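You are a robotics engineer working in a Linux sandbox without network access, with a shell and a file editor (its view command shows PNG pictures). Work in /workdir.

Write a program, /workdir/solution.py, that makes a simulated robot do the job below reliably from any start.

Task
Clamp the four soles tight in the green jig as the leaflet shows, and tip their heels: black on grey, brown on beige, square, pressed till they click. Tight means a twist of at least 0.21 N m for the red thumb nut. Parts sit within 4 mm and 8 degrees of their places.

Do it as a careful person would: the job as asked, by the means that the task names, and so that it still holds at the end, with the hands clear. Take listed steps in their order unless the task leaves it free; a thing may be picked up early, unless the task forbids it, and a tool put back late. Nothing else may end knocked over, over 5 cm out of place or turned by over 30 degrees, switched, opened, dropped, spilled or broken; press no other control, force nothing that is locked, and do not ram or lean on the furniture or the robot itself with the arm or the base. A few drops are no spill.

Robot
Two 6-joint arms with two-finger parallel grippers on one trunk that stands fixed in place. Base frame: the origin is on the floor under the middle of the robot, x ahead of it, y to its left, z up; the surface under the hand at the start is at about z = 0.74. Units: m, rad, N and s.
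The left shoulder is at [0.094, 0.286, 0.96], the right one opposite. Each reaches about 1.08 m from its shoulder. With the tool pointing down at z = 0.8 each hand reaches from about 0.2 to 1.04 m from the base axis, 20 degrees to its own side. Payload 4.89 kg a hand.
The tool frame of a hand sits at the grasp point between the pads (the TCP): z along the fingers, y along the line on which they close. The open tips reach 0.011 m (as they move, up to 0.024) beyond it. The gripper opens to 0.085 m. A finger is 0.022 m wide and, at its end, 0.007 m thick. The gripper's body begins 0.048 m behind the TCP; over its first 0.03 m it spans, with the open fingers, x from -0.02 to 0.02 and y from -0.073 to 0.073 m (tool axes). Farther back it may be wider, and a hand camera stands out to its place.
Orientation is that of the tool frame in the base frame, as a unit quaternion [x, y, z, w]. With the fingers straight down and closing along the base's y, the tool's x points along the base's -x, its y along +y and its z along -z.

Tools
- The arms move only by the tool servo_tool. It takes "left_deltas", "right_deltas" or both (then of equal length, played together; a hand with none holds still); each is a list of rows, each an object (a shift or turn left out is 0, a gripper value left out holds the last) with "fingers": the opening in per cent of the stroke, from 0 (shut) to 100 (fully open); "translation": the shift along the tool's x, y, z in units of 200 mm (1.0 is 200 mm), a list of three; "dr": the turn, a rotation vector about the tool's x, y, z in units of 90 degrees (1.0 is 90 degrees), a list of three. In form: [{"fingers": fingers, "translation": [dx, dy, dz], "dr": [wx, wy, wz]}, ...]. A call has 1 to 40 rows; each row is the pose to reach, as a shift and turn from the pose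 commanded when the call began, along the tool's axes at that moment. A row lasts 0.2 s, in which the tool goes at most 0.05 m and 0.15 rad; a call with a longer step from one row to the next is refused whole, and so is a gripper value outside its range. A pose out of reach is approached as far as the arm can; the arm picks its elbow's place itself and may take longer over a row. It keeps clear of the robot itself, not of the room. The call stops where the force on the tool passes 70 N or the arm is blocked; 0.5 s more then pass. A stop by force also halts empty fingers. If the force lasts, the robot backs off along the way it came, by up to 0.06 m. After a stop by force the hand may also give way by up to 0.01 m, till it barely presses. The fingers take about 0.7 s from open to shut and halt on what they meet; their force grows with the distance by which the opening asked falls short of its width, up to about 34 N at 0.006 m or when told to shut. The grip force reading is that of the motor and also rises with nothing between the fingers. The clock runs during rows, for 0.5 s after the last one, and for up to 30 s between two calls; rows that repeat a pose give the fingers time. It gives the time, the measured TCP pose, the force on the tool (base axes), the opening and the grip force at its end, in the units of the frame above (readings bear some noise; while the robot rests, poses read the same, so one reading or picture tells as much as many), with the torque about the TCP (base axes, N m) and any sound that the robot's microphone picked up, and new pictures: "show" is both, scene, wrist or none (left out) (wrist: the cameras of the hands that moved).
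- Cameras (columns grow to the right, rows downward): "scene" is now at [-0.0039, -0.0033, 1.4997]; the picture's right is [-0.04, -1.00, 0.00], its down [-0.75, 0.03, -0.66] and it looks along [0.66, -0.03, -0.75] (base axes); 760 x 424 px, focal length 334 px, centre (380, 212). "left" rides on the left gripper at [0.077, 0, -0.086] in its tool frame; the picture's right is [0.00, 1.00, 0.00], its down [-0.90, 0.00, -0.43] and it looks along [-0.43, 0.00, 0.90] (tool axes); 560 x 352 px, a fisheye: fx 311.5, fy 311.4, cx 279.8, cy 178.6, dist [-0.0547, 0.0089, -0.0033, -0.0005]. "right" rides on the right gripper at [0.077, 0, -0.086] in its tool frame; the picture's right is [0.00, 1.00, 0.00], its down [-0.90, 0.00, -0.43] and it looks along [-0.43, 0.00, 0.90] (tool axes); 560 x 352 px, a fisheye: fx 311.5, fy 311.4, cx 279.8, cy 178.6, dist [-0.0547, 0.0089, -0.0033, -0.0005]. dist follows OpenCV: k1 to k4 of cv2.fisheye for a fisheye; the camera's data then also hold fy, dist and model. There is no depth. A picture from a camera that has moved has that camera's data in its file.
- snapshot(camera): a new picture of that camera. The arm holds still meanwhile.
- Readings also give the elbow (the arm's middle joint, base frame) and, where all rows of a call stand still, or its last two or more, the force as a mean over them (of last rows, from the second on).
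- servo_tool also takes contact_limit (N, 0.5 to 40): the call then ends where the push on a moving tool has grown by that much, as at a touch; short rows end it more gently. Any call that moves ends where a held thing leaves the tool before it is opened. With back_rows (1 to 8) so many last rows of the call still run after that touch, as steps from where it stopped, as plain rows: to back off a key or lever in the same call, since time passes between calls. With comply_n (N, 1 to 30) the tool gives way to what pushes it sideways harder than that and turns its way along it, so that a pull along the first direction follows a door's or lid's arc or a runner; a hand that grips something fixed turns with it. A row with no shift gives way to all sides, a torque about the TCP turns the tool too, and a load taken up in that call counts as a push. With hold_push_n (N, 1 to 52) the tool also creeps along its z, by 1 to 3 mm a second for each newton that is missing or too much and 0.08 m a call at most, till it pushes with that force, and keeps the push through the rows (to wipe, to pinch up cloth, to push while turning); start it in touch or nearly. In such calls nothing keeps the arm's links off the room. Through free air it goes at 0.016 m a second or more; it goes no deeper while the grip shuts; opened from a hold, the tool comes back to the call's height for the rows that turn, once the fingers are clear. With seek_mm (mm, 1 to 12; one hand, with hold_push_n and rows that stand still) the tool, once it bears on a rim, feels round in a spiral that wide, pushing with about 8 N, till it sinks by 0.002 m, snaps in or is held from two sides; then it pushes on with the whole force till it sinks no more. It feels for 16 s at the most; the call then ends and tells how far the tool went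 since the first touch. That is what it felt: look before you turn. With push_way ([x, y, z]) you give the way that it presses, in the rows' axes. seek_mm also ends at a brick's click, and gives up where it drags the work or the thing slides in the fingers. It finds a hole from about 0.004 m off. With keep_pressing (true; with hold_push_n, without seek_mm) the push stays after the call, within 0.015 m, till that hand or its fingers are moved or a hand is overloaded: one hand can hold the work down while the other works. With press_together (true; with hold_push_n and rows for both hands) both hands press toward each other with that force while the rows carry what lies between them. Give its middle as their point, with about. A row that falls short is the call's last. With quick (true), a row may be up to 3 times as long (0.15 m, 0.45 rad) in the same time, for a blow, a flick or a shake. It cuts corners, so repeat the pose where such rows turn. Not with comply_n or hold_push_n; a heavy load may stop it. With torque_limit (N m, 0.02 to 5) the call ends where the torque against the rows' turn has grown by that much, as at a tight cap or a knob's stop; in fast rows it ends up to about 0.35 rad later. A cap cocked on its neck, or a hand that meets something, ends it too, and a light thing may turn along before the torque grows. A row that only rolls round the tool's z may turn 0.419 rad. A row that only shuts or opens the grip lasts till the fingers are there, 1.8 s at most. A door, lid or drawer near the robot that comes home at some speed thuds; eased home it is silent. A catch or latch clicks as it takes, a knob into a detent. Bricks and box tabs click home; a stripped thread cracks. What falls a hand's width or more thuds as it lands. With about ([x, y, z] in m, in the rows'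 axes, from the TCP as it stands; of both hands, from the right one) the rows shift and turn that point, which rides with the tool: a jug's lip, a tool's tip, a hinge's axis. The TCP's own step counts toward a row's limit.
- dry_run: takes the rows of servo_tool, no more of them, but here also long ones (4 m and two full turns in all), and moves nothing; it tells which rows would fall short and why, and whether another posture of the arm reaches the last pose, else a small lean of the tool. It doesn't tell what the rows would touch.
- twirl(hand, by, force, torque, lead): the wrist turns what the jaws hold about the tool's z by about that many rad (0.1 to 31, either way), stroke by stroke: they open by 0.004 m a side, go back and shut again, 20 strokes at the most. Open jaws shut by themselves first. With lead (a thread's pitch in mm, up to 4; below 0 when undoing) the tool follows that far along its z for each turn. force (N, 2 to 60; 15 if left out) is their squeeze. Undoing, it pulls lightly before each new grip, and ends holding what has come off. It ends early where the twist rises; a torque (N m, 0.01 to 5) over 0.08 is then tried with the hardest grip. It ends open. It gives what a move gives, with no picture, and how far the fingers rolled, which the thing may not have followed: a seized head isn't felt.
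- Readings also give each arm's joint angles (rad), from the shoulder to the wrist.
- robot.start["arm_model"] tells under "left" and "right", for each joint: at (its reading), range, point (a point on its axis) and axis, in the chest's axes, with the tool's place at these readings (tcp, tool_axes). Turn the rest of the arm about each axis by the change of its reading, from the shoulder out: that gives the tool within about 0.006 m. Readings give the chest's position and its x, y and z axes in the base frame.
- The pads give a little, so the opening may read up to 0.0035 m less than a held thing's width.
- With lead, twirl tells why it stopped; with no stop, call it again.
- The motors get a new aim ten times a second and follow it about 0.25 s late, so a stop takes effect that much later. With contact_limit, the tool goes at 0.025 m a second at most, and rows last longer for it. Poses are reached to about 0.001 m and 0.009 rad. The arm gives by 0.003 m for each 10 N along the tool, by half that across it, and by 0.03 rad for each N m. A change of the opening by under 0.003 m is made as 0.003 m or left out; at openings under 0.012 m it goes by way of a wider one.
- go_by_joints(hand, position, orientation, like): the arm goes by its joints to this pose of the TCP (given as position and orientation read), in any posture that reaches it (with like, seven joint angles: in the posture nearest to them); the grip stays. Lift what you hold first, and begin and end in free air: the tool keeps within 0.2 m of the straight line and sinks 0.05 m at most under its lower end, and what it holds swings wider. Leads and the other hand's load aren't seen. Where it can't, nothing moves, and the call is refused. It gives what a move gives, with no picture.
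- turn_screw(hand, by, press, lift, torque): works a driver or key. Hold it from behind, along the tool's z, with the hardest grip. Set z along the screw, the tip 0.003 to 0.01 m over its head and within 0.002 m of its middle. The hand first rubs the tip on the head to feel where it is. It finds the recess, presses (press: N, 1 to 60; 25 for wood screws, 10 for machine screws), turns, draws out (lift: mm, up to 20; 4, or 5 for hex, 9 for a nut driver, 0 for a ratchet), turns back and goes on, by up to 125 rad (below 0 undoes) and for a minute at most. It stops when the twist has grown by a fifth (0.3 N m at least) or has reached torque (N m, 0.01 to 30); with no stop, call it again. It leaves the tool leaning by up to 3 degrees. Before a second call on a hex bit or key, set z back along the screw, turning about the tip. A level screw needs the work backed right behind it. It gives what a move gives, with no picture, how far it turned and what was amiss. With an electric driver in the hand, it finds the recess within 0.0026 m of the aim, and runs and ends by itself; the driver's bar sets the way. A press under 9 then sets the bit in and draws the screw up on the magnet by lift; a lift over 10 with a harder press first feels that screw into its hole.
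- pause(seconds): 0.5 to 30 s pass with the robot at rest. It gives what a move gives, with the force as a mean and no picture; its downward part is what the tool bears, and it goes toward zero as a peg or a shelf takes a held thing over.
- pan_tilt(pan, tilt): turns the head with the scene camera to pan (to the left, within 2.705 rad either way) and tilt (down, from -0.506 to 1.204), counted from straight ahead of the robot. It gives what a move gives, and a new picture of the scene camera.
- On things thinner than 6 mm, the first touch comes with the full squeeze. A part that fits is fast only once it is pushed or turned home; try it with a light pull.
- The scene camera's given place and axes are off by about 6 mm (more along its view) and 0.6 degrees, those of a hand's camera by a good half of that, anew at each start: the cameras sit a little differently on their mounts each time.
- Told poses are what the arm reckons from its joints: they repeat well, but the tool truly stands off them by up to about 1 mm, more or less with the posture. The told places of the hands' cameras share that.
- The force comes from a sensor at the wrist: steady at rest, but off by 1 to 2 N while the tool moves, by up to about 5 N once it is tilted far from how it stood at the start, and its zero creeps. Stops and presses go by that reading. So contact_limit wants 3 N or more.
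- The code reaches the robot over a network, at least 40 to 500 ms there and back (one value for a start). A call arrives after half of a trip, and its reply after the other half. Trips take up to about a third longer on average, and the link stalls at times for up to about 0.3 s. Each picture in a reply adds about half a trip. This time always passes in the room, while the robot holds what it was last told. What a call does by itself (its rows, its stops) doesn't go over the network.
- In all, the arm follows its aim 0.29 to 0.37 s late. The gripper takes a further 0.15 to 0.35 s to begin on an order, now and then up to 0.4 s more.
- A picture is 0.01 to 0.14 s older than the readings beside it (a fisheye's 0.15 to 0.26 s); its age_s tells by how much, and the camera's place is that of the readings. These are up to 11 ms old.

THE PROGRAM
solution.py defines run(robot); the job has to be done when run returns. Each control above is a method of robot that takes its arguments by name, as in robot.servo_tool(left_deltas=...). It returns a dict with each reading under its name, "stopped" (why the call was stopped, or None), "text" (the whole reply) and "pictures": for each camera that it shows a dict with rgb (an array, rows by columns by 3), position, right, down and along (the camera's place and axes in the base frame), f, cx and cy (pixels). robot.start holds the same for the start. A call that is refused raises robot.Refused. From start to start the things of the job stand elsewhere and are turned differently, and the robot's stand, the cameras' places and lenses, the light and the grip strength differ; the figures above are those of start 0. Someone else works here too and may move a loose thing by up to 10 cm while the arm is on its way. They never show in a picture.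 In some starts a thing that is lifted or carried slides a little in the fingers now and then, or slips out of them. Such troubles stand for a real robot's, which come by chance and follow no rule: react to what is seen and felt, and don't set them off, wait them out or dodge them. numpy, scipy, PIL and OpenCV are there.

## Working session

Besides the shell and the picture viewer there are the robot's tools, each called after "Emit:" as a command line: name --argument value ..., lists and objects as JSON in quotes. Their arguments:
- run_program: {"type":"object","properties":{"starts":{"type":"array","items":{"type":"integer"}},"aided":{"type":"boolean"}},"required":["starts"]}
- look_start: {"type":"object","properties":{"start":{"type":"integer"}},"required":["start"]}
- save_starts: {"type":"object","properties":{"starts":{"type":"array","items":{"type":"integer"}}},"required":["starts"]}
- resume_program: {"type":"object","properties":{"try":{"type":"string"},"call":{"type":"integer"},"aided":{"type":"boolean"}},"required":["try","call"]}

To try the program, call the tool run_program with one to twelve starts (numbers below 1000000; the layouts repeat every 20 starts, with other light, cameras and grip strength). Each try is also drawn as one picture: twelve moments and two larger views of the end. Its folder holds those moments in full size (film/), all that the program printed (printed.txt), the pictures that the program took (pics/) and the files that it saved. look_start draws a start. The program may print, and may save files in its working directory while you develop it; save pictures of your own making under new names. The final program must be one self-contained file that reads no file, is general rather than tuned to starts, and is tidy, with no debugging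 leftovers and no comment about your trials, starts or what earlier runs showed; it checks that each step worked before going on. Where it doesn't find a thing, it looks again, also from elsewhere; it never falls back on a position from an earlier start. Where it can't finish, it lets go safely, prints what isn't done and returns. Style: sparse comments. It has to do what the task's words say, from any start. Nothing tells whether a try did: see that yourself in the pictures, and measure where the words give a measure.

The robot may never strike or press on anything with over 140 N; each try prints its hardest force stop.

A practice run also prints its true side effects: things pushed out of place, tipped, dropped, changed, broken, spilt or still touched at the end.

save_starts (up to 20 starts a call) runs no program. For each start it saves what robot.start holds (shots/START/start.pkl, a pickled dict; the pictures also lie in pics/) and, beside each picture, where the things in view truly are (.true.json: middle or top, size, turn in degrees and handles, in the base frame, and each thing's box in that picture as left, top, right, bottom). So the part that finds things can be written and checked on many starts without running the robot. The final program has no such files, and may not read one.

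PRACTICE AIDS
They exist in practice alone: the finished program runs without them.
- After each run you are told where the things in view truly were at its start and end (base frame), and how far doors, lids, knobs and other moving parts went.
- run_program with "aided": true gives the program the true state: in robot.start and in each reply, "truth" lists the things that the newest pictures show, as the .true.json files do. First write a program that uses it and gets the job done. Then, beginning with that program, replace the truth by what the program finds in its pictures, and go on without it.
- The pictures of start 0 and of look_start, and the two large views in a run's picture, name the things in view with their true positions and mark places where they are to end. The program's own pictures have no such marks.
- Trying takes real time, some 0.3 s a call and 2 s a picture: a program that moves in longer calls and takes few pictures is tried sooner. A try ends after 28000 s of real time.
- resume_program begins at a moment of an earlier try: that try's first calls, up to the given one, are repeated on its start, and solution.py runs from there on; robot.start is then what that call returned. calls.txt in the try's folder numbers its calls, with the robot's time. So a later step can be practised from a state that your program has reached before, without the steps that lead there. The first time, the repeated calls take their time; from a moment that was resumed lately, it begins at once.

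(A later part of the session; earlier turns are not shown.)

```bash
cd /workdir; cat src/d_arm.py src/e_terrain.py src/f_bench.py
```

```text
# ---------------------------------------------------------------- arms

class Arm:
    def __init__(self, robot, side):
        self.robot, self.side = robot, side
        self.outward = 1 if side == "left" else -1
        self.model = {key: np.array(value, float) for key, value in robot.start["arm_model"][side].items()}
        self.chest = rigid(np.array(robot.start["chest axes"]).T, robot.start["chest position"])
        self.lens = Lens(robot.start["pictures"][side], robot.start[side + "_position"])
        self.take(robot.start)
        self.aim = self.pose
        self.sight = self.jig = self.load = self.hold = self.least = self.origin = None
        self.parked = False

    def take(self, reply):
        self.reply = reply
        turn = Rotation.from_quat(reply[self.side + "_orientation"]).as_matrix()
        self.pose = rigid(turn, reply[self.side + "_position"])
        self.joints = np.array(reply[self.side + "_joint angles"], float)
        self.opening = reply[self.side + "_gripper_width"]
        self.force = np.array(reply[self.side + "_contact_force"], float)
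        self.torque = np.array(reply[self.side + "_wrist_torque"], float)
        self.stopped = reply["stopped"] or ""

    def forward(self, joints):
        pose, axes, points = self.chest, [], []
        for axis, point, angle in zip(self.model["axis"], self.model["point"], joints - self.model["at"]):
            axes.append(pose[:3, :3] @ axis)
            points.append(apply(pose, point))
            turn = turned(axis * angle)
            pose = pose @ rigid(turn, point - turn @ point)
        return pose @ rigid(self.model["tool_axes"].T, self.model["tcp"]), np.array(axes), np.array(points)

    def posture(self, goal):
        """Joint angles for this tool pose, well within their ranges and clear of the trunk, or None."""
        if apply(goal, -0.29 * UP)[0] < 0.2:
            return None
        joints = self.model["at"].copy()
        joints[6] = joints[0] + self.outward * tool_angles(goal)[0]
        for _ in range(30):
            pose, axes, points = self.forward(joints)
            error = np.r_[goal[:3, 3] - pose[:3, 3], turn_of(goal @ inverse(pose))]
            if np.abs(error).max() < 1e-3:
                joints[6] = wrapped(joints[6])
                low, high = self.model["range"].T
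                free = (low < high) * 0.04
                easy = joints[3] > 0.35 and abs(joints[5] - math.pi / 2) < 1.25 and points[4:6, 2].min() > TABLE + 0.1
                return joints if easy and (joints >= low + free).all() and (joints <= high - free).all() else None
            jacobian = np.hstack([np.cross(axes, pose[:3, 3] - points), axes]).T
            step = jacobian.T @ np.linalg.solve(jacobian @ jacobian.T + 1e-4 * np.eye(6), error)
            joints += step / max(1, np.abs(step).max() / 0.4)
        return None

    def coordinates(self, pose, joints=None):
        """Place and angles of a tool pose, its yaw counted as the wrist has to turn."""
        joints = self.posture(pose) if joints is None else joints
        if joints is None:
            raise Trouble("a place is out of reach")
        angles = tool_angles(pose)
        wrist = self.outward * (joints[6] - joints[0])
        angles[0] = wrist + wrapped(angles[0] - wrist)
        return np.r_[pose[:3, 3], angles]

    def here(self):
        return self.coordinates(self.aim, self.joints)

    def servo(self, rows, **options):
        try:
            self.take(self.robot.servo_tool(**{self.side + "_deltas": rows}, **options))
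        except self.robot.Refused as refusal:
            raise Trouble(f"a move was refused: {refusal}")
        if self.stopped:
            self.aim = self.pose

    def follow(self, corners, step=0.04, opening=None, rest=2, show=None, **options):
        """Goes through these coordinates in straight legs, resting at each; tells whether it got there unstopped."""
        poses, last = [], self.here()
        for corner in corners:
            change = np.abs(corner - last)
            if change.max() > 1e-6 or corner is corners[-1]:
                count = max(1, math.ceil(max(np.linalg.norm(change[:3]) / step, change[3:].sum() / 0.14)))
                poses += [tool_pose(row[:3], *row[3:]) for row in np.linspace(last, corner, count + 1)[1:]]
                poses += poses[-1:] * rest
                last = corner
        while poses:
            batch, poses = poses[:40], poses[40:]
            rows = []
            for pose in batch:
                change = inverse(self.aim) @ pose
                rows.append({"translation": (change[:3, 3] / 0.2).tolist(),
                             "dr": (turn_of(change) / (math.pi / 2)).tolist()})
                if opening is not None:
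                    rows[-1]["fingers"] = 100 * opening / FULL_OPENING
            self.aim = batch[-1]
            self.servo(rows, **options, **({"show": show} if show and not poses else {}))
            if self.stopped:
                return False
        if np.abs(self.pose - self.aim)[:3, 3].max() > 0.003:
            self.aim = self.pose
        return True

    def shift(self, by, **options):
        return self.follow([self.here() + np.r_[by, 0, 0, 0]], **options)

    def lower(self, height, touch, step):
        """Feels its way down to this height; tells by how much a touch kept it above."""
        drop = self.pose[2, 3] - height
        if drop > 0:
            self.shift(-drop * UP, step=max(step, drop / 36), contact_limit=touch)
        return self.pose[2, 3] - height

    def push(self, force, rows, **options):
        """Presses straight down with this force."""
        self.servo([{}] * rows, hold_push_n=force, push_way=(-UP @ self.pose[:3, :3]).tolist(), **options)
        self.aim = self.pose

    def twirl(self, by, torque):
        try:
            self.take(self.robot.twirl(hand=self.side, by=by, force=15, torque=torque, lead=math.copysign(PITCH, by)))
        except self.robot.Refused as refusal:
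            raise Trouble(f"a turn was refused: {refusal}")
        self.aim = self.pose

    def settle(self, goal, within=0.0005):
        """Takes out what the tool stands off the goal in free air."""
        for _ in range(3):
            off = goal[:3, 3] - self.pose[:3, 3]
            twist = turn_of(goal @ inverse(self.pose))
            if np.abs(off).max() < within and np.abs(twist).max() < 10 * within:
                break
            aim = rigid(turned(twist) @ self.aim[:3, :3], self.aim[:3, 3] + off)
            self.follow([self.coordinates(aim, self.joints)], rest=1)

    def grip(self, opening):
        aim = self.aim
        for _ in range(3):
            self.servo([{"fingers": 100 * opening / FULL_OPENING}])
            if not self.stopped:
                break
        self.aim = aim

    def picture(self):
        if self.side not in self.reply.get("pictures", {}):
            self.servo([{}], show="wrist")
        self.sight = View(self.reply["pictures"][self.side], self.lens, self.pose, self.opening)
        return self.sight

    def sees(self, tool, points):
        """Whether the camera would show all these points with the tool at that pose."""
        return self.sight.shows(apply(self.sight.tool @ inverse(tool), points)).min() > 0.5

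    def eye(self, tool):
        return apply(tool @ inverse(self.sight.tool), self.sight.eye)


# ---------------------------------------------------------------- room to move

LANES = ((0, 0.04), (0, -0.13), (0, -0.17), (1, 0.23), (1, -0.23))


class Terrain:
    """Heights of all that stands on the table, up to the wall behind it."""
    CELL = 0.001
    CORNER = np.array([0.1, -0.95])
    SIZE = np.array([1250, 1900])

    def __init__(self, solids, wall=math.inf):
        self.wall = wall
        heights = np.full(self.SIZE, TABLE, np.float32)
        for solid in sorted(solids, key=lambda points: points[:, 2].max()):
            outline = cv2.convexHull(np.ascontiguousarray(self.cells(solid)[:, ::-1]))
            cv2.fillConvexPoly(heights, outline, float(solid[:, 2].max()))
        self.grown = {0: heights}

    def cells(self, points):
        return np.rint((points[..., :2] - self.CORNER) / self.CELL).astype(np.int32)

    def heights(self, points, margin=0):
        """The top of everything within margin (mm) of each point."""
        if margin not in self.grown:
            disc = cv2.getStructuringElement(cv2.MORPH_ELLIPSE, (2 * margin + 1,) * 2)
            self.grown[margin] = cv2.dilate(self.grown[0], disc)
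        cells = np.clip(self.cells(points), 0, self.SIZE - 1)
        return self.grown[margin][cells[..., 0], cells[..., 1]] + (points[..., 0] > self.wall)

    def headroom(self, points, margin=0):
        return float((points[..., 2] - self.heights(points, margin)).min())

    def clearance(self, points):
        """The widest margin (mm) with which the points are free; below 0, how deep they dip in."""
        for margin in (9, 6, 4, 3, 2, 1, 0):
            room = self.headroom(points, margin)
            if room > 0.001:
                return margin
        return 1000 * room - 1

    def level(self, row, points, gap):
        """The lowest height of a tool that has these coordinates otherwise."""
        return gap - self.headroom(apply(tool_pose([*row[:2], 0], *row[3:]), points), 9)

    def skim(self, corners, points, gap):
        """Short steps along these coordinates, as low as the tool passes, with ramps up and down."""
        rows = np.vstack([np.linspace(first, last, math.ceil(apart(first, last) / 0.014 + 10 * np.abs(last - first)[3:].sum()) + 1)
                          for first, last in zip(corners, corners[1:])])
        steps = np.abs(np.arange(len(rows)) - np.arange(len(rows))[:, None])
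        rows[:, 2] = ([self.level(row, points, gap) for row in rows] - 0.01 * np.maximum(steps - 1, 0)).max(1)
        return rows


def route(arm, goal, terrain, points, jig):
    """A low and short way to the goal, straight or along a lane beside or across the jig.

    A load keeps near the ground, and a small one away from the pockets between the soles.
    """
    start, end = arm.here(), arm.coordinates(goal)
    ways, best, lowest = [[start, end]], None, math.inf
    for axis, offset in LANES if jig is not None else ():
        ways.append([start, *(np.where(np.arange(6) == axis, jig[axis, 3] + offset, corner) for corner in (start, end)), end])
    for corners in ways:
        rows = terrain.skim(corners, points, 0.015)
        level = rows[:, 2].max()
        cost = max(level, min(start[2], end[2])) + 0.02 * sum(map(apart, corners, corners[1:]))
        if arm.load is None:
            rows = [np.r_[corner[:2], max(corner[2], level), corner[3:]] for corner in corners]
        else:
            over = apply(inverse(jig), rows[:, :3])[:, :2]
            pockets = ((over > PLATE.min(0)[:2]) & (over < [0.02, PLATE[:, 1].max()])).all(1)
            cost += rows[:, 2].mean() + 0.0005 * len(rows) + 0.01 * pockets.sum() * isinstance(arm.load, Small)
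        if cost < lowest and all(arm.posture(tool_pose(row[:3], *row[3:])) is not None for row in rows[:0:-1 - len(rows) // 8]):
            best, lowest = list(rows), cost
    if best is None:
        raise Trouble("there is no free way")
    return best + [end]


# ---------------------------------------------------------------- looking

# Where an arm looks from: ahead of and outward from the jig, height over the table, outward yaw, pitch.
JIG_VIEWS = ((-0.04, 0.03, 0.24, 0.0, -0.3), (-0.04, 0.05, 0.17, 1.5, 0.0), (-0.04, -0.02, 0.17, -1.5, 0.0),
             (0.09, 0.08, 0.17, 0.0, -0.1))
SIDE_VIEWS = ((-0.2, 0.12, 0.24, 0.0, -0.2), (-0.12, 0.34, 0.24, 0.0, -0.2), (0.02, 0.38, 0.24, 0.0, -0.2),
              (0.17, 0.37, 0.26, 0.0, -0.2), (0.15, 0.33, 0.2, -1.3, 0.0))
SEEKING_VIEWS = ((-0.04, 0.17, 0.0, -0.15), (0.0, 0.17, 1.3, -0.15), (0.0, 0.17, -1.3, -0.15))
CLUTTER_HEIGHTS = (0.03, 0.06, 0.09, 0.12)


class Bench:
    """What is known of the table, and the looking that keeps it so."""

    def __init__(self, robot):
        self.robot = robot
        self.arms = [Arm(robot, "left"), Arm(robot, "right")]
        kinds = itertools.product(("grey", "beige"), ("left", "right"))
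        self.soles = [Sole(hand, colour, slot) for (colour, hand), slot in zip(kinds, SLOTS)]
        self.bar, self.nuts = Bar(), [Nut(stud) for stud in STUDS]
        self.tips = [Tip(colour) for colour in ("black", "black", "brown", "brown")]
        self.parts = self.soles + [self.bar] + self.nuts + self.tips
        self.leaflet, self.other_leaflet = Leaflet("leaflet", (0, 0.25)), Leaflet("other leaflet", (0.55, 2))
        self.things = [self.leaflet, self.other_leaflet, Holder("tip holder")] + self.parts
        self.jig = self.table = None
        self.clutter, self.mistaken, self.rounds = [], [], 0

    def terrain(self, *without, clutter=True):
        if self.jig is None:
            return Terrain(self.clutter)
        solids = [solid for thing in self.things if thing not in without for solid in thing.standing()]
        solids += [apply(self.jig, solid) for solid in JIG_SOLIDS] + self.clutter * clutter
        return Terrain(solids, self.table[:, 0].max() - 0.005)

    def on_table(self, place, margin):
        return cv2.pointPolygonTest(self.table, (float(place[0]), float(place[1])), True) > margin

    def park(self, arm):
        if not arm.parked:
            self.travel(arm, tool_pose([0.42, 0.6 * arm.outward, 1.0]), FULL_OPENING)
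            arm.parked = True

    def go(self, arm, goal, opening=FULL_OPENING, **options):
        """Brings the empty hand to the goal, the other one out of its way first."""
        self.park(self.arms[arm is self.arms[0]])
        arm.parked = False
        self.travel(arm, goal, opening, **options)

    def travel(self, arm, goal, opening, **options):
        points = np.vstack([hand_points(opening), hand_points(min(round(arm.opening, 3), FULL_OPENING))])
        corners = route(arm, goal, self.terrain(), points, self.jig)
        change = abs(opening - arm.opening) > 0.003
        if change and corners[0][2] > arm.pose[2, 3] + 0.002:
            arm.follow(corners[:1], rest=0)
        if not arm.follow(corners, opening=opening if change else None, **options):
            raise Trouble(f"the {arm.side} arm was stopped on its way")

    def look_from(self, arm, goal):
        self.go(arm, goal, show="wrist")
        return arm.picture()

    def find_jig(self):
        """Takes the jig and the table's outline roughly from the head camera; what stands behind the jig counts as tall."""
        self.clutter = [box((0, 2), (-2, 2), (TABLE, TABLE + CLUTTER_HEIGHTS[-1]))]
        for arm in self.arms:
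            self.park(arm)
        for pan, nod in ((0.0, 0.8), (0.3, 0.7), (-0.3, 0.7)):
            view = View(self.robot.pan_tilt(pan=pan, tilt=nod)["pictures"]["scene"])
            plan = Plan([view], (0.15, -0.95), (1.35, 1.15), 0.004)
            for jig, _ in plan.matches([(PLATE, "jig")], np.radians(np.arange(-20, 21, 2)), [JIG_TOP], 0.4)[:1]:
                self.jig, self.table = jig, plan.table_top(jig)
                self.clutter += [apply(jig, solid * [1, 5, 1] + [0.14, 0, 0]) for solid in Leaflet.solids]
                self.search(self.other_leaflet, plan)
                return
        raise Trouble("the jig is not to be seen")

    def tour(self, arm, stops):
        views, terrain = [], self.terrain()
        aside = 0.03 * (self.rounds > 0) * np.array([math.cos(2.4 * self.rounds), math.sin(2.4 * self.rounds)])
        for x, y, height, yaw, pitch in stops:
            place = np.r_[self.jig[:2, 3] + aside + [x, y * arm.outward], TABLE + height]
            for inward in np.arange(0, 0.25, 0.02):
                pose = tool_pose(place + inward * ([0.2, 0.42 * arm.outward, place[2]] - place) / 0.7, yaw * arm.outward, pitch)
                if terrain.headroom(apply(pose, hand_points(FULL_OPENING)), 9) > 0 and arm.posture(pose) is not None:
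                    views.append(self.look_from(arm, pose))
                    break
        return views

    def survey(self):
        """Looks the whole table over with both hands and seeks all that isn't where it was."""
        if self.jig is None:
            self.find_jig()
        views = []
        for arm in self.arms:
            seen = self.tour(arm, JIG_VIEWS)
            if arm.jig is None:
                jig, share = calibrate(seen, self.jig)
                if share < 0.5:
                    self.rounds += 1
                    raise Trouble("the marks on the jig are unclear")
                self.jig = arm.jig = jig
            views += seen + self.tour(arm, SIDE_VIEWS)
        both = self.arms[0].jig + self.arms[1].jig
        self.jig = placed(both[:3, 3] / 2, heading(both))
        self.table = Plan(views, self.jig[:2, 3] - 0.7, self.jig[:2, 3] + 0.7, 0.004).table_top(self.jig)
        plans = {cell: Plan(views, self.table.min(0) - 0.04, self.table.max(0) + 0.04, cell) for cell in (0.002, 0.004)}
        loose = [thing for thing in self.things if not thing.fast and thing is not self.other_leaflet]
        for thing in loose:
            if thing.pose is not None and self.measure(views, thing, thing.pose)[1] < 0.7 * thing.support:
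                thing.pose = None
        for thing in loose:
            if thing.pose is None:
                self.search(thing, plans[thing.cell])
        self.mistaken, self.rounds = [], self.rounds + 1
        if self.leaflet.pose is not None:
            self.map_clutter(plans[0.004])

    def map_clutter(self, plan):
        """Carves out what else stands on the table: nothing does where a view shows the bare top behind."""
        known = self.terrain(clutter=False).heights(plan.grid(TABLE), 14) > TABLE + 0.001
        inside = np.zeros(known.shape, np.uint8)
        cv2.fillConvexPoly(inside, np.rint((self.table - plan.low) / plan.cell)[:, ::-1].astype(np.int32), 1)
        inside = cv2.erode(inside, np.ones((9, 9))) > 0
        self.clutter, blocked = [], inside & plan.bare(TABLE)[1] & ~known
        for below, height in zip((0, *CLUTTER_HEIGHTS), CLUTTER_HEIGHTS):
            blocked = blocked & ~plan.bare(TABLE + below)[0]
            blocked = cv2.morphologyEx(blocked.astype(np.uint8), cv2.MORPH_OPEN, np.ones((3, 3))) > 0
            self.clutter += plan.strips(blocked, TABLE + height)

    def terrain_of(self, things):
        return Terrain([solid for thing in things for solid in thing.standing()])

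    def search(self, thing, plan):
        """Gives the thing the best pose that the plan's views offer and that nothing else takes."""
        thing.pose, best, small = None, 0, isinstance(thing, Small)
        ground, slopes = self.terrain(*self.nuts, *self.tips, clutter=False), self.terrain_of([self.leaflet, self.other_leaflet])
        taken = [other.place for other in self.things if other.pose is not None and type(other) is type(thing)]
        taken += [place for name, place in self.mistaken if name == thing.name]
        if isinstance(thing, Tip):
            taken += [apply(sole.pose, RING) for sole in self.soles if sole.pose is not None]

        def allowed(pose, slack=0.03):
            place = pose[:3, 3]
            rays = np.array([view.toward(place) for view in plan.views if view.shows(place[None])[0] > 0.5]).reshape(-1, 3)
            known = any((np.linalg.norm(np.cross(rays, other - place), axis=1) < 0.009).all() for other in taken)
            grounded = not small or (ground.heights(place) - slack < place[2] < ground.heights(place, 9) + 0.018 + slack
                                     and slopes.heights(place) < TABLE + 0.015)
            return self.on_table(place, -0.01) and grounded and not known and thing.belongs(inverse(self.jig) @ pose)

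        if small and thing.seat is not None and thing.frame is not None:
            seat = thing.frame @ thing.seat @ placed(thing.proud * UP)
            pose, share = self.measure(plan.views, thing, seat)
            if share > thing.support and thing.over_seat(pose):
                thing.pose, thing.seen = pose, False
                return
        for pose, score in plan.matches(thing.marks, [0] if small else thing.yaws, thing.levels, 0.2, allowed):
            if score + 1.8 < best:
                break
            pose, share = self.measure(plan.views, thing, pose)
            if share > 0.7 * thing.support and score + 2 * share > best and allowed(pose, 0.006):
                thing.pose, thing.frame, thing.seen, best = pose, self.jig, False, score + 2 * share
                if small and share > 0.68:
                    break

    def viewpoints(self, arm, thing, yaw, pitch):
        """Two free tool poses with all the thing's parts in sight from different sides, the first near these angles."""
        targets = middles(thing, thing.pose)
        middle, hand = targets.mean(0), hand_points(FULL_OPENING)
        patches = np.vstack([circle(target, 0.016, 6) for target in targets])
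        terrain, others = self.terrain(), self.terrain(thing)
        options = []
        for turn, lean, back in itertools.product(np.radians(np.arange(-180, 180, 30)), (0, 0.25, 0.5, -0.25), (0, 0.03, 0.06, 0.1)):
            pose = tool_pose(middle, yaw + turn, lean) @ placed([0, 0, -thing.distance - back])
            if arm.sees(pose, patches):
                lines = np.linspace(targets + 0.006 * UP, np.tile(arm.eye(pose), (len(targets), 1)), 40)
                hidden = others.headroom(lines[1:].reshape(-1, 3)) < 0
                options.append((0.4 * abs(turn) + abs(lean - pitch) + 0.5 * abs(lean) + 12 * back + 2 * hidden, pose))
        chosen, ways = [], []
        for _, pose in sorted(options, key=lambda option: option[0]):
            way = (arm.eye(pose) - middle) / np.linalg.norm(arm.eye(pose) - middle)
            if (all(way @ other < math.cos(0.3) for other in ways) and terrain.headroom(apply(pose, hand), 9) > 0.008
                    and arm.posture(pose) is not None):
                chosen.append(pose)
                ways.append(way)
                if len(chosen) == 2:
                    break
        return chosen

    def inspect(self, arm, thing, near=None):
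        """Measures the thing from close by, ending near the given tool pose; seeks it round about if it is gone."""
        thing.seen = False
        for attempt in range(4):
            yaw, pitch = (tool_angles(arm.pose)[0], 0.0) if near is None else tool_angles(near)[:2]
            poses = self.viewpoints(arm, thing, yaw + 0.8 * attempt, pitch)
            if not poses:
                return
            views = [self.look_from(arm, pose) for pose in (poses if near is None else poses[::-1])]
            pose, share = self.measure(views, thing, thing.pose)
            if share > thing.support:
                thing.seen = np.linalg.norm(pose[:3, 3] - thing.place) < 0.015
                thing.pose, thing.frame = pose, arm.jig
                if thing.seen:
                    return
            elif not thing.fast and (attempt or share < 0.7 * thing.support):
                if attempt > 1:
                    self.mistaken.append((thing.name, thing.place))
                self.seek(arm, thing)
        raise Trouble(f"the {thing.name} is not to be made out")

    def measure(self, views, thing, pose):
        """The thing's pose near this one, from the closest views that show it, with its support."""
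        targets = middles(thing, pose)
        views = sorted((view for view in views if view.shows(targets).max() > 0.5), key=lambda view: np.linalg.norm(view.eye - targets.mean(0)))
        if not isinstance(thing, Small):
            return locate(views[:6], thing, pose)
        others = self.terrain_of(other for other in self.things if other is not thing and not isinstance(other, Small))
        views = ([view for view in views if others.headroom(np.linspace(targets[0] + 0.005 * UP, view.eye, 80)) > 0] or views)[:4]
        found, share = locate(views, thing, pose)
        if views and not thing.over_seat(found):
            if share < 0.72:
                found, share = tumble(views, pose[:3, 3], thing.solids)
                share -= 0.12
            if abs(found[2, 2]) > 0.85:
                found = max(found, found @ DOWN, key=lambda way: sum(thing.stem_shows(view, way) for view in views))
                found = self.rested(views, thing, found)
        head, colour = apply(found, skin(thing.solids[0], 0.003) * 0.5), thing.marks[0][1]
        alike = sum(likeness(view.sample(view.tones, view.project(head)[None]), colour).mean() / len(views) for view in views)
        return found, share * min(1, alike / 0.45) * min(1, 0.7 * len(views))

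    def rested(self, views, thing, pose):
        """Corrects a small thing's pose by the flat ground that it stands on, if any."""
        level = placed(pose[:3, 3], heading(pose), roll=math.pi * (pose[2, 2] < 0))
        ground = self.terrain(*self.soles, *self.nuts, *self.tips).heights(pose[:3, 3])
        gap = apply(level, np.vstack(thing.solids))[:, 2].min() - ground
        if abs(gap) > 0.0055 or abs(pose[2, 2]) < 0.97:
            return pose
        return fit(views, shifted(level, -gap * UP), thing.parts, (0.002, 0.002, 0, 0, 0, 0.1), (3, 2))[0]

    def seek(self, arm, thing):
        """Looks for the thing round the place where it was."""
        place = thing.place
        x, y = (place - self.jig[:3, 3])[:2] * [1, arm.outward]
        views = self.tour(arm, [(x + ahead, y, *rest) for ahead, *rest in SEEKING_VIEWS])
        self.search(thing, Plan(views, place - 0.3, place + 0.3, thing.cell))
        if thing.pose is None:
            self.mistaken.append((thing.name, place))
            raise Trouble(f"the {thing.name} is gone")
```

```bash
cd /workdir; cat src/g_hands.py src/h_job.py
```

```text
# ---------------------------------------------------------------- choosing a grasp

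Grasp = collections.namedtuple("Grasp", "tool axis openings square")
Move = collections.namedtuple("Move", "arm grasp opening release parting seating")
CRAMPED = {9: 0.0, 6: 0.03, 4: 0.1, 3: 0.2, 2: 0.4, 1: 0.7, 0: 1.2}
DETOUR = 4.0


def pinch(part, axis, pitch, roll, depth):
    """The tool's pose with the pads round the part's point and their lowest corner that far below it."""
    sine, cosine = abs(math.sin(pitch)), math.cos(pitch)
    aside = (0.011 - depth / (sine + cosine)) * min(1, abs(pitch) / 0.45)
    beyond = (depth - (0.011 - aside) * sine) / cosine
    roll += np.clip(math.asin(axis[2]), -0.35, 0.35)
    pose = tool_pose(apply(part.pose, part.point), math.atan2(-axis[0], axis[1]), 0, roll) @ placed([0, 0, 0], 0, -pitch)
    return pose @ placed([-math.copysign(aside, pitch), 0, beyond - finger_reach(part.width)])


def hold_of(tool, part, axis):
    """The part's pose in the tool's frame once the pads have squared and centred it."""
    hold, across = inverse(tool) @ part.pose, axis @ tool[:3, :3]
    turn = turned(math.atan2(across[0], across[1]) * UP)
    return rigid(turn @ hold[:3, :3], apply(hold, part.point) * [1, 0, 1]) @ placed(-part.point)


def awkwardness(arm, tool):
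    yaw, pitch, roll = np.abs(tool_angles(tool))
    return 0.1 * yaw + 1.5 * (pitch + roll) - 0.3 * arm.outward * tool[1, 3]


class Planner:
    """Finds the roomiest way for one of the arms to take a part to its seat, or else to a free spot."""

    def __init__(self, bench, part):
        self.bench, self.part, self.terrain, self.known = bench, part, bench.terrain(part), {}
        self.spots = self.free_spots()

    def free_spots(self):
        """Places on the bare table before the jig, within the reach of both arms, with yaws for the tool."""
        bench, small = self.bench, isinstance(self.part, Small)
        ground = np.vstack([skin(solid, 0.01) for solid in self.part.room]) * (1 if small else 1.15)
        spots = []
        for x, y in itertools.product((-0.25, -0.3, -0.35, -0.4), np.arange(-0.25, 0.26, 0.05)):
            spot = np.array([bench.jig[0, 3] + x, y, TABLE])
            points = apply(placed(spot, math.pi / 2), ground)
            if (self.terrain.heights(points, 9).max() < TABLE + 0.001 and apart(spot, self.part.place) > 0.03 * self.part.upright()
                    and all(bench.on_table(spot + corner, 0.02) for corner in (points.min(0) - spot, points.max(0) - spot))):
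                spots.append((abs(y) + abs(x + 0.3) + 0.3 * apart(spot, self.part.place), spot))
        shared = (spot for _, spot in sorted(spots, key=lambda pair: pair[0])
                  if all(arm.posture(tool_pose(spot + 0.05 * UP)) is not None for arm in bench.arms))
        yaws = np.radians([0, 60, -60, 120, -120] if small else [90, -90])
        return list(itertools.product(itertools.islice(shared, 2), yaws))

    def fit_hand(self, arm, tool, openings):
        """The cost of having the hand there, and the opening that suits the place."""
        key = arm.side, openings, (tool[:3] + 0.1234).round(3).tobytes()
            best = math.inf, None
            for rank, opening in enumerate(openings):
                room = self.terrain.clearance(apply(tool, np.vstack([hand_points(opening), hand_points(self.part.width)])))
                cost = 0.25 * rank + CRAMPED.get(room, 1.5 - 2 * room)
                if room > -self.part.graze and cost < best[0]:
                    best = cost, opening
            rise = max(0.08, 0.02 - self.terrain.headroom(apply(tool, hand_points(FULL_OPENING)), 9))
            able = best[1] and all(arm.posture(shifted(tool, step * UP)) is not None for step in (rise, 0))
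            self.known[key] = (best[0] + 3 * (rise - 0.08), best[1]) if able else (math.inf, None)

    def releases(self, arm, grasp, seating):
        """Tool poses for letting go, each with a cost and whether the part is then in its seat."""
        part, hold = self.part, hold_of(grasp.tool, self.part, grasp.axis)
        for turn in part.turns if seating and grasp.square else ():
            yield 0.0, arm.jig @ part.seat @ placed(part.proud * UP, turn) @ inverse(hold), True
        for pitch, cost in part.ways_down(hold) if grasp.square else [(tool_angles(grasp.tool)[1], 0.0)]:
            tool = tool_pose([0, 0, 0], 0, pitch)
            lowest = apply(tool @ hold, np.vstack(part.solids))[:, 2].min()
            fall = max(0.0, lowest + 0.0012 - apply(tool, hand_points(part.width))[:, 2].min())
            for spot, yaw in self.spots if fall < 0.015 else ():
                tool = tool_pose([0, 0, 0], yaw, pitch)
                yield DETOUR + cost + 100 * fall, shifted(tool, spot - np.r_[(tool @ hold)[:2, 3], lowest - fall]), False

    def square_grasps(self):
        part = self.part
        for axis, pitch, roll, (rank, depth) in itertools.product(part.grip_axes(), part.leans(), part.rolls, enumerate(part.depths)):
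            yield 0.3 * rank, Grasp(pinch(part, axis, pitch, roll, depth), axis, part.openings, True)

    def rough_grasps(self):
        """Any hold on a small part that lies too cramped for a square one."""
        points = np.vstack(self.part.standing()) - self.part.place
        for axis in circle(np.zeros(3), 1, 16):
            opening = round(2 * np.abs(points @ axis).max() + 0.005, 3)
            for pitch, aside, rise in itertools.product((0, 0.3, -0.3), (0, 0.005, -0.005, 0.009, -0.009), (0.002, 0.006, 0.01)):
                tool = pinch(self.part, axis, pitch, 0, -points[:, 2].min() - rise) @ placed([aside, 0, 0])
                yield 60 * (abs(aside) + rise), Grasp(tool, axis, (opening,), False)

    def best(self, seating, favourite=None):
        move = self.choose(self.square_grasps(), seating, favourite)
        if move is None and isinstance(self.part, Small):
            move = self.choose(self.rough_grasps(), False, favourite)
        return move

    def choose(self, grasps, seating, favourite):
        part, options, best, least = self.part, [], None, math.inf
        for cost, grasp in grasps:
            cost += 0.4 * sum(np.abs((grasp.tool - failed) * [1, 1, 1, 25]).max() < 0.1 for failed in part.failed_grasps)
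            options += [(cost + awkwardness(arm, grasp.tool) - 0.5 * (arm is favourite), arm, grasp) for arm in self.bench.arms]
        for cost, arm, grasp in sorted(options, key=lambda option: option[0]):
            if cost + DETOUR * (not seating) - 0.15 > least:
                break
            cramped, opening = self.fit_hand(arm, grasp.tool, grasp.openings)
            if opening is None:
                continue
            releases = [(cost + cramped + more + awkwardness(arm, release) + 0.1 * np.linalg.norm(turn_of(inverse(grasp.tool) @ release)),
                         release, seats) for more, release, seats in self.releases(arm, grasp, seating) if -release[2, 2] > 0.35]
            for total, release, seats in sorted(releases, key=lambda option: option[0]):
                if total >= least:
                    break
                cramped, parting = self.fit_hand(arm, release, part.partings or grasp.openings)
                if total + cramped < least:
                    best, least = Move(arm, grasp, opening, release, parting, seats), total + cramped
        return best

    def slides(self, body):
        """Shifts that take the part freely to where a plain grasp has room, each with a cost."""
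        part, terrain = self.part, self.terrain
        hands = [apply(pinch(part, axis, 0, 0, part.depths[0]), hand_points(part.openings[0])) for axis in part.grip_axes()]

        def sunk(shift):
            return (terrain.heights(body + shift) > body[:, 2] + 0.003).sum()

        for way in circle(np.zeros(3), 1, 24):
            for length in np.arange(0.006, 0.12, 0.006):
                if sunk(length * way) > sunk(0) or not self.bench.on_table(part.place + length * way, 0.02):
                    break
                room = max(terrain.clearance(hand + length * way) for hand in hands)
                yield CRAMPED.get(room, 1.5 - room / 10) + 5 * length, (length + 0.002) * way
                if room == 9:
                    break

    def drag(self):
        """An arm, the pose in which its shut fingers rest on the part's top, and the shift that draws it into the open."""
        body = apply(self.part.pose, self.part.body())
        near = body[np.linalg.norm((body - apply(self.part.pose, self.part.point))[:, :2], axis=1) < 0.02]
        crest = near[near[:, 2] > near[:, 2].max() - 0.0015].mean(0)
        options = []
        for yaw, pitch, aside in itertools.product(np.radians(np.arange(-180, 180, 15)), (0, 0.3, -0.3), (0, 0.007, -0.007)):
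            tool = tool_pose(crest, yaw, pitch) @ placed([aside, 0, -finger_reach(0)])
            options += [(awkwardness(arm, tool) + 50 * abs(aside), arm, tool) for arm in self.bench.arms]
        options = [(arm, tool) for _, arm, tool in sorted(options, key=lambda option: option[0])
                   if self.terrain.clearance(apply(tool, hand_points(0))) >= 0 and arm.posture(tool) is not None]
        for _, shift in sorted(self.slides(body), key=lambda option: option[0]):
            for arm, tool in options:
                hands = apply(tool, hand_points(0)) + np.linspace(0.25, 1, 4)[:, None, None] * shift
                if self.terrain.headroom(hands) > 0.001 and arm.posture(shifted(tool, shift)) is not None:
                    return arm, tool, shift
        raise Trouble(f"the {self.part.name} can't be got at")


# ---------------------------------------------------------------- the job

TIGHT = 0.3
PITCH = 1.25
PRESSES = (20, 30, 40, 50)


class Job(Bench):
    def __init__(self, robot):
        super().__init__(robot)
        self.tries = collections.Counter()

    def steps(self):
        """What is left to do, in the leaflet's order: its name, how it is done and whether all else waits for it."""
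        for part in [self.leaflet] + self.parts:
            if part.pose is None:
                yield f"find the {part.name}", (self.survey,), False
        for part in self.soles + [self.bar] + self.nuts:
            if not part.fast and not (part.seen and part.sits()):
                for other in self.in_the_way(part):
                    yield f"move the {other.name} aside", (self.put_aside, other), False
                yield f"put the {part.name} in its place", (self.put, part), True
        for twists in (1, 2):
            for nut in self.nuts:
                if nut.twists < twists:
                    yield "tighten a red nut", (self.tighten, nut), True
        for tip, sole in zip(self.tips, self.soles):
            if not tip.fast:
                if not (tip.seen and tip.sits()):
                    yield f"set a {tip.name} on the {sole.name}", (self.put, tip), False
                else:
                    yield f"press the {tip.name} into the {sole.name}", (self.press, tip), False

    def work(self):
        while True:
            for name, (act, *parts), vital in self.steps():
                known = all(part.pose is not None for part in parts)
                if known and self.tries[(act, *parts)] < (5 if act in (self.survey, self.put_aside) else 12):
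                    break
                if vital:
                    return
            else:
                return
            self.tries[(act, *parts)] += 1
            done = self.attempt(name, act, *parts)
            if not done and parts and self.tries[(act, *parts)] % 4 == 3:
                self.attempt("look the table over", self.survey)

    def attempt(self, name, act, *parts):
        try:
            act(*parts)
        except Trouble as trouble:
            print(f"Trying to {name}: {trouble}.")
            self.let_go()
            return False
        return True

    def in_the_way(self, part):
        """Loose parts that lie on this one or in its seat, and small ones that stand where long ones are to pass."""
        long = [other for other in self.soles + [self.bar] if other.pose is not None and not other.sits()]
        room = [apply(other.pose, solid) for other in long for solid in other.room]
        room += [apply(self.jig, PLATE * 1.05) for _ in long[:1]]
        for other in self.parts:
            if other is part or other.pose is None or other.fast or part.pose is None or part.sits() and other.sits():
                continue
            if isinstance(other, Small):
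                blocks = not part.sits() and overlap(other.standing(), room)
            else:
                above = apply(other.pose, other.point)[2] > apply(part.pose, part.point)[2] + 0.008
                seated = [apply(self.jig @ part.seat, solid) for solid in part.solids]
                blocks = (above and overlap(other.standing(), part.standing())
                          or not other.sits() and overlap(other.standing(), seated))
            if blocks:
                yield other

    def nearest_arm(self, place):
        able = [arm for arm in self.arms if arm.posture(tool_pose(place + 0.1 * UP)) is not None]
        return min(able or self.arms, key=lambda arm: 0.1 * arm.parked - arm.outward * place[1])

    def put(self, part):
        if part.sits():
            self.inspect(self.nearest_arm(part.place), part)
        else:
            self.bring(part, True)

    def put_aside(self, part):
        self.bring(part, False)

    def find_hole(self, arm, tip):
        """Takes the tip's seat from the ring in its heel."""
        sole = self.soles[self.tips.index(tip)]
        if arm is not None and apart(tip.place, apply(sole.pose, RING)) > 0.02:
            with contextlib.suppress(Trouble):
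                self.inspect(arm, sole)
        tip.seat = inverse(sole.frame) @ sole.pose @ placed(RING + 0.0025 * UP)

    def bring(self, part, seating):
        """Takes the part to its seat, or aside where that isn't asked or no hand can do it in one go."""
        if seating and isinstance(part, Tip):
            self.find_hole(None, part)
        move, looked = Planner(self, part).best(seating), []
        while (arm := move.arm if move else self.nearest_arm(part.place)) not in looked:
            if move and move.seating and isinstance(part, Tip):
                self.find_hole(arm, part)
            self.inspect(arm, part, move and move.grasp.tool)
            looked.append(arm)
            if seating and (part.sits() or any(self.tries[self.put_aside, other] == 0 for other in self.in_the_way(part))):
                return
            move = Planner(self, part).best(seating, arm)
        if not part.seen:
            raise Trouble(f"the {part.name} is out of sight")
        if move is None:
            return self.drag(part)
        planned = hold_of(move.grasp.tool, part, move.grasp.axis)
        self.take(arm, part, move)
        self.set_down(arm, move.release @ planned @ inverse(arm.hold), move.parting, move.seating)
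        if move.seating:
            self.inspect(arm, part)

    def approach(self, arm, tool, opening, rise):
        """Brings the empty hand exactly over this pose, clear of what stands there."""
        level = self.terrain().level(arm.coordinates(tool), hand_points(opening), 0.008)
        hover = shifted(tool, max(rise, level - tool[2, 3]) * UP)
        self.go(arm, hover, opening)
        if not opening:
            arm.grip(0)
        arm.settle(hover)

    def touch(self, arm, tool):
        """Sets the shut fingers on what lies under this pose."""
        self.approach(arm, tool, 0, 0.012)
        arm.lower(tool[2, 3] - 0.008, 3, 0.002)

    def drag(self, part):
        arm, tool, shift = Planner(self, part).drag()
        self.touch(arm, tool)
        part.pose, part.seen = shifted(part.pose, shift), False
        arm.shift(-0.0025 * UP, rest=0)
        arm.shift(shift, step=0.004, contact_limit=20)
        arm.shift(0.03 * UP, step=0.015, rest=0)

    def take(self, arm, part, move):
        tool, axis, _, square = move.grasp
        part.failed_grasps.append(tool)
        self.approach(arm, tool, move.opening, 0.024)
        short = arm.lower(tool[2, 3], 5, 0.003)
        part.seen = False
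        if short > 0.003:
            raise Trouble(f"the fingers met something above the {part.name}")
        arm.settle(shifted(tool, (short + 0.001) * UP) if arm.stopped else tool, 0.0008)
        arm.grip(0)
        arm.least, most = part.widths if square else (0.001, move.opening)
        if not arm.least < arm.opening < most:
            arm.grip(move.opening)
            raise Trouble(f"the {part.name} wasn't caught")
        part.failed_grasps.clear()
        arm.load, arm.hold, arm.origin = part, hold_of(arm.pose, part, axis), (arm.pose, move.opening)

    def check_load(self, arm):
        part = arm.load
        part.pose, part.frame = arm.pose @ arm.hold, arm.jig
        if arm.opening < arm.least or "left the tool" in arm.stopped:
            arm.grip(0)
        if arm.opening < arm.least:
            arm.load = None
            for other in self.parts:
                other.seen &= other.fast or other.pose is None or apart(other.place, part.place) > 0.3
            self.seek(arm, part)
            raise Trouble(f"the {part.name} slipped out")

    def carry(self, arm, goal):
        """Brings the load to just above the goal, along a low way."""
        part, terrain = arm.load, self.terrain(arm.load)
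        points = np.vstack([hand_points(part.width), apply(arm.hold, part.body())])
        hover = shifted(goal, max(0.012, terrain.level(arm.coordinates(goal), points, 0.008) - goal[2, 3]) * UP)
        for _ in range(4):
            rows = route(arm, hover, terrain, points, self.jig)
            arrived = arm.follow(rows[:1], step=0.015, rest=0) and arm.follow(rows[1:], step=0.02, rest=0)
            self.check_load(arm)
            if arrived:
                arm.settle(hover)
                self.check_load(arm)
                return
        raise Trouble(f"the {part.name} was held up on its way")

    def set_down(self, arm, goal, opening, seating):
        part = arm.load
        self.carry(arm, goal)
        short = arm.lower(goal[2, 3] - 0.005, part.touch, part.pace) - 0.005
        if seating and isinstance(part, Tip) and short > part.shy:
            short = arm.lower(goal[2, 3] - 0.005, 2 * part.touch, part.pace) - 0.005
        for reach in (3, 5) if seating else ():
            self.check_load(arm)
            if short < part.shy:
                break
            arm.push(10, 5, seek_mm=reach)
            short = arm.lower(goal[2, 3] - 0.005, part.touch, part.pace) - 0.005
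        self.check_load(arm)
        if seating and short > 0.0035 and isinstance(part, Small):
            raise Trouble(f"the {part.name} doesn't go in")
        arm.load = None
        arm.grip(opening)
        arm.shift(0.03 * UP, step=0.015, rest=0)

    def let_go(self):
        """Leaves no load in a hand: it goes back to where it came from."""
        for arm in self.arms:
            for _ in range(2):
                try:
                    if arm.load is not None:
                        self.set_down(arm, *arm.origin, False)
                except Trouble as trouble:
                    print(f"Putting a part back: {trouble}.")
            if arm.load is not None:
                arm.lower(TABLE + 0.025, 4, 0.004)
                arm.grip(arm.origin[1])
                arm.load = None

    def tighten(self, nut):
        stud = (self.jig @ nut.seat)[:3, 3]
        arm = self.nearest_arm(stud)
        for part in self.soles + [self.bar, nut]:
            part.fast = True
        height = nut.off_seat()[2, 3]
        grasp = tool_pose(apply(arm.jig @ nut.seat, (height + finger_reach(nut.width) - 0.006) * UP))
        self.approach(arm, grasp, nut.openings[0], 0.024)
        if arm.lower(grasp[2, 3], 5, 0.003) > 0.003:
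            raise Trouble("the fingers met something above the nut")
        arm.settle(grasp)
        for _ in range(6):
            arm.twirl(12, TIGHT)
            tight = "torque asked for" in arm.stopped
            grasp = tool_pose([*grasp[:2, 3], max(arm.pose[2, 3], grasp[2, 3] - height - 0.002)], tool_angles(arm.pose)[0])
            if tight:
                break
            arm.settle(grasp)
        arm.grip(nut.openings[0])
        arm.shift(0.03 * UP, step=0.015, rest=0)
        self.inspect(arm, nut)
        if not tight or nut.off_seat()[2, 3] > 0.003:
            raise Trouble("the nut isn't down yet")
        nut.twists += 1

    def press(self, tip):
        arm = self.nearest_arm(tip.place)
        top = apply(arm.jig @ inverse(tip.frame) @ tip.pose, 0.0025 * UP)
        tip.seen = False
        self.touch(arm, tool_pose(top + finger_reach(0) * UP))
        for force in PRESSES:
            arm.push(force, 10)
            clicked = "heard" in arm.reply["text"]
            if clicked:
                tip.pose = shifted(tip.pose, -tip.off_seat()[2, 3] * UP)
                break
        arm.shift(0.07 * UP)
        self.inspect(arm, tip)
        sunk = tip.off_seat()[2, 3] < 0.002
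        if not (tip.sits() and (clicked or sunk)):
            if tip.sits() and self.tries[self.press, tip] % 2 == 0:
                self.put_aside(tip)
            raise Trouble(f"the {tip.name} didn't click")
        tip.fast = True

    def finish(self):
        self.let_go()
        for arm in sorted(self.arms, key=lambda arm: arm.parked):
            try:
                self.park(arm)
            except Trouble as trouble:
                print(f"Drawing back: {trouble}.")
        undone = dict.fromkeys(name for name, _, _ in self.steps())
        print("Not done: " + "; ".join(undone) + "." if undone else "The soles are clamped and the heels are tipped.")


def run(robot):
    job = Job(robot)
    try:
        job.work()
    finally:
        job.finish()
```

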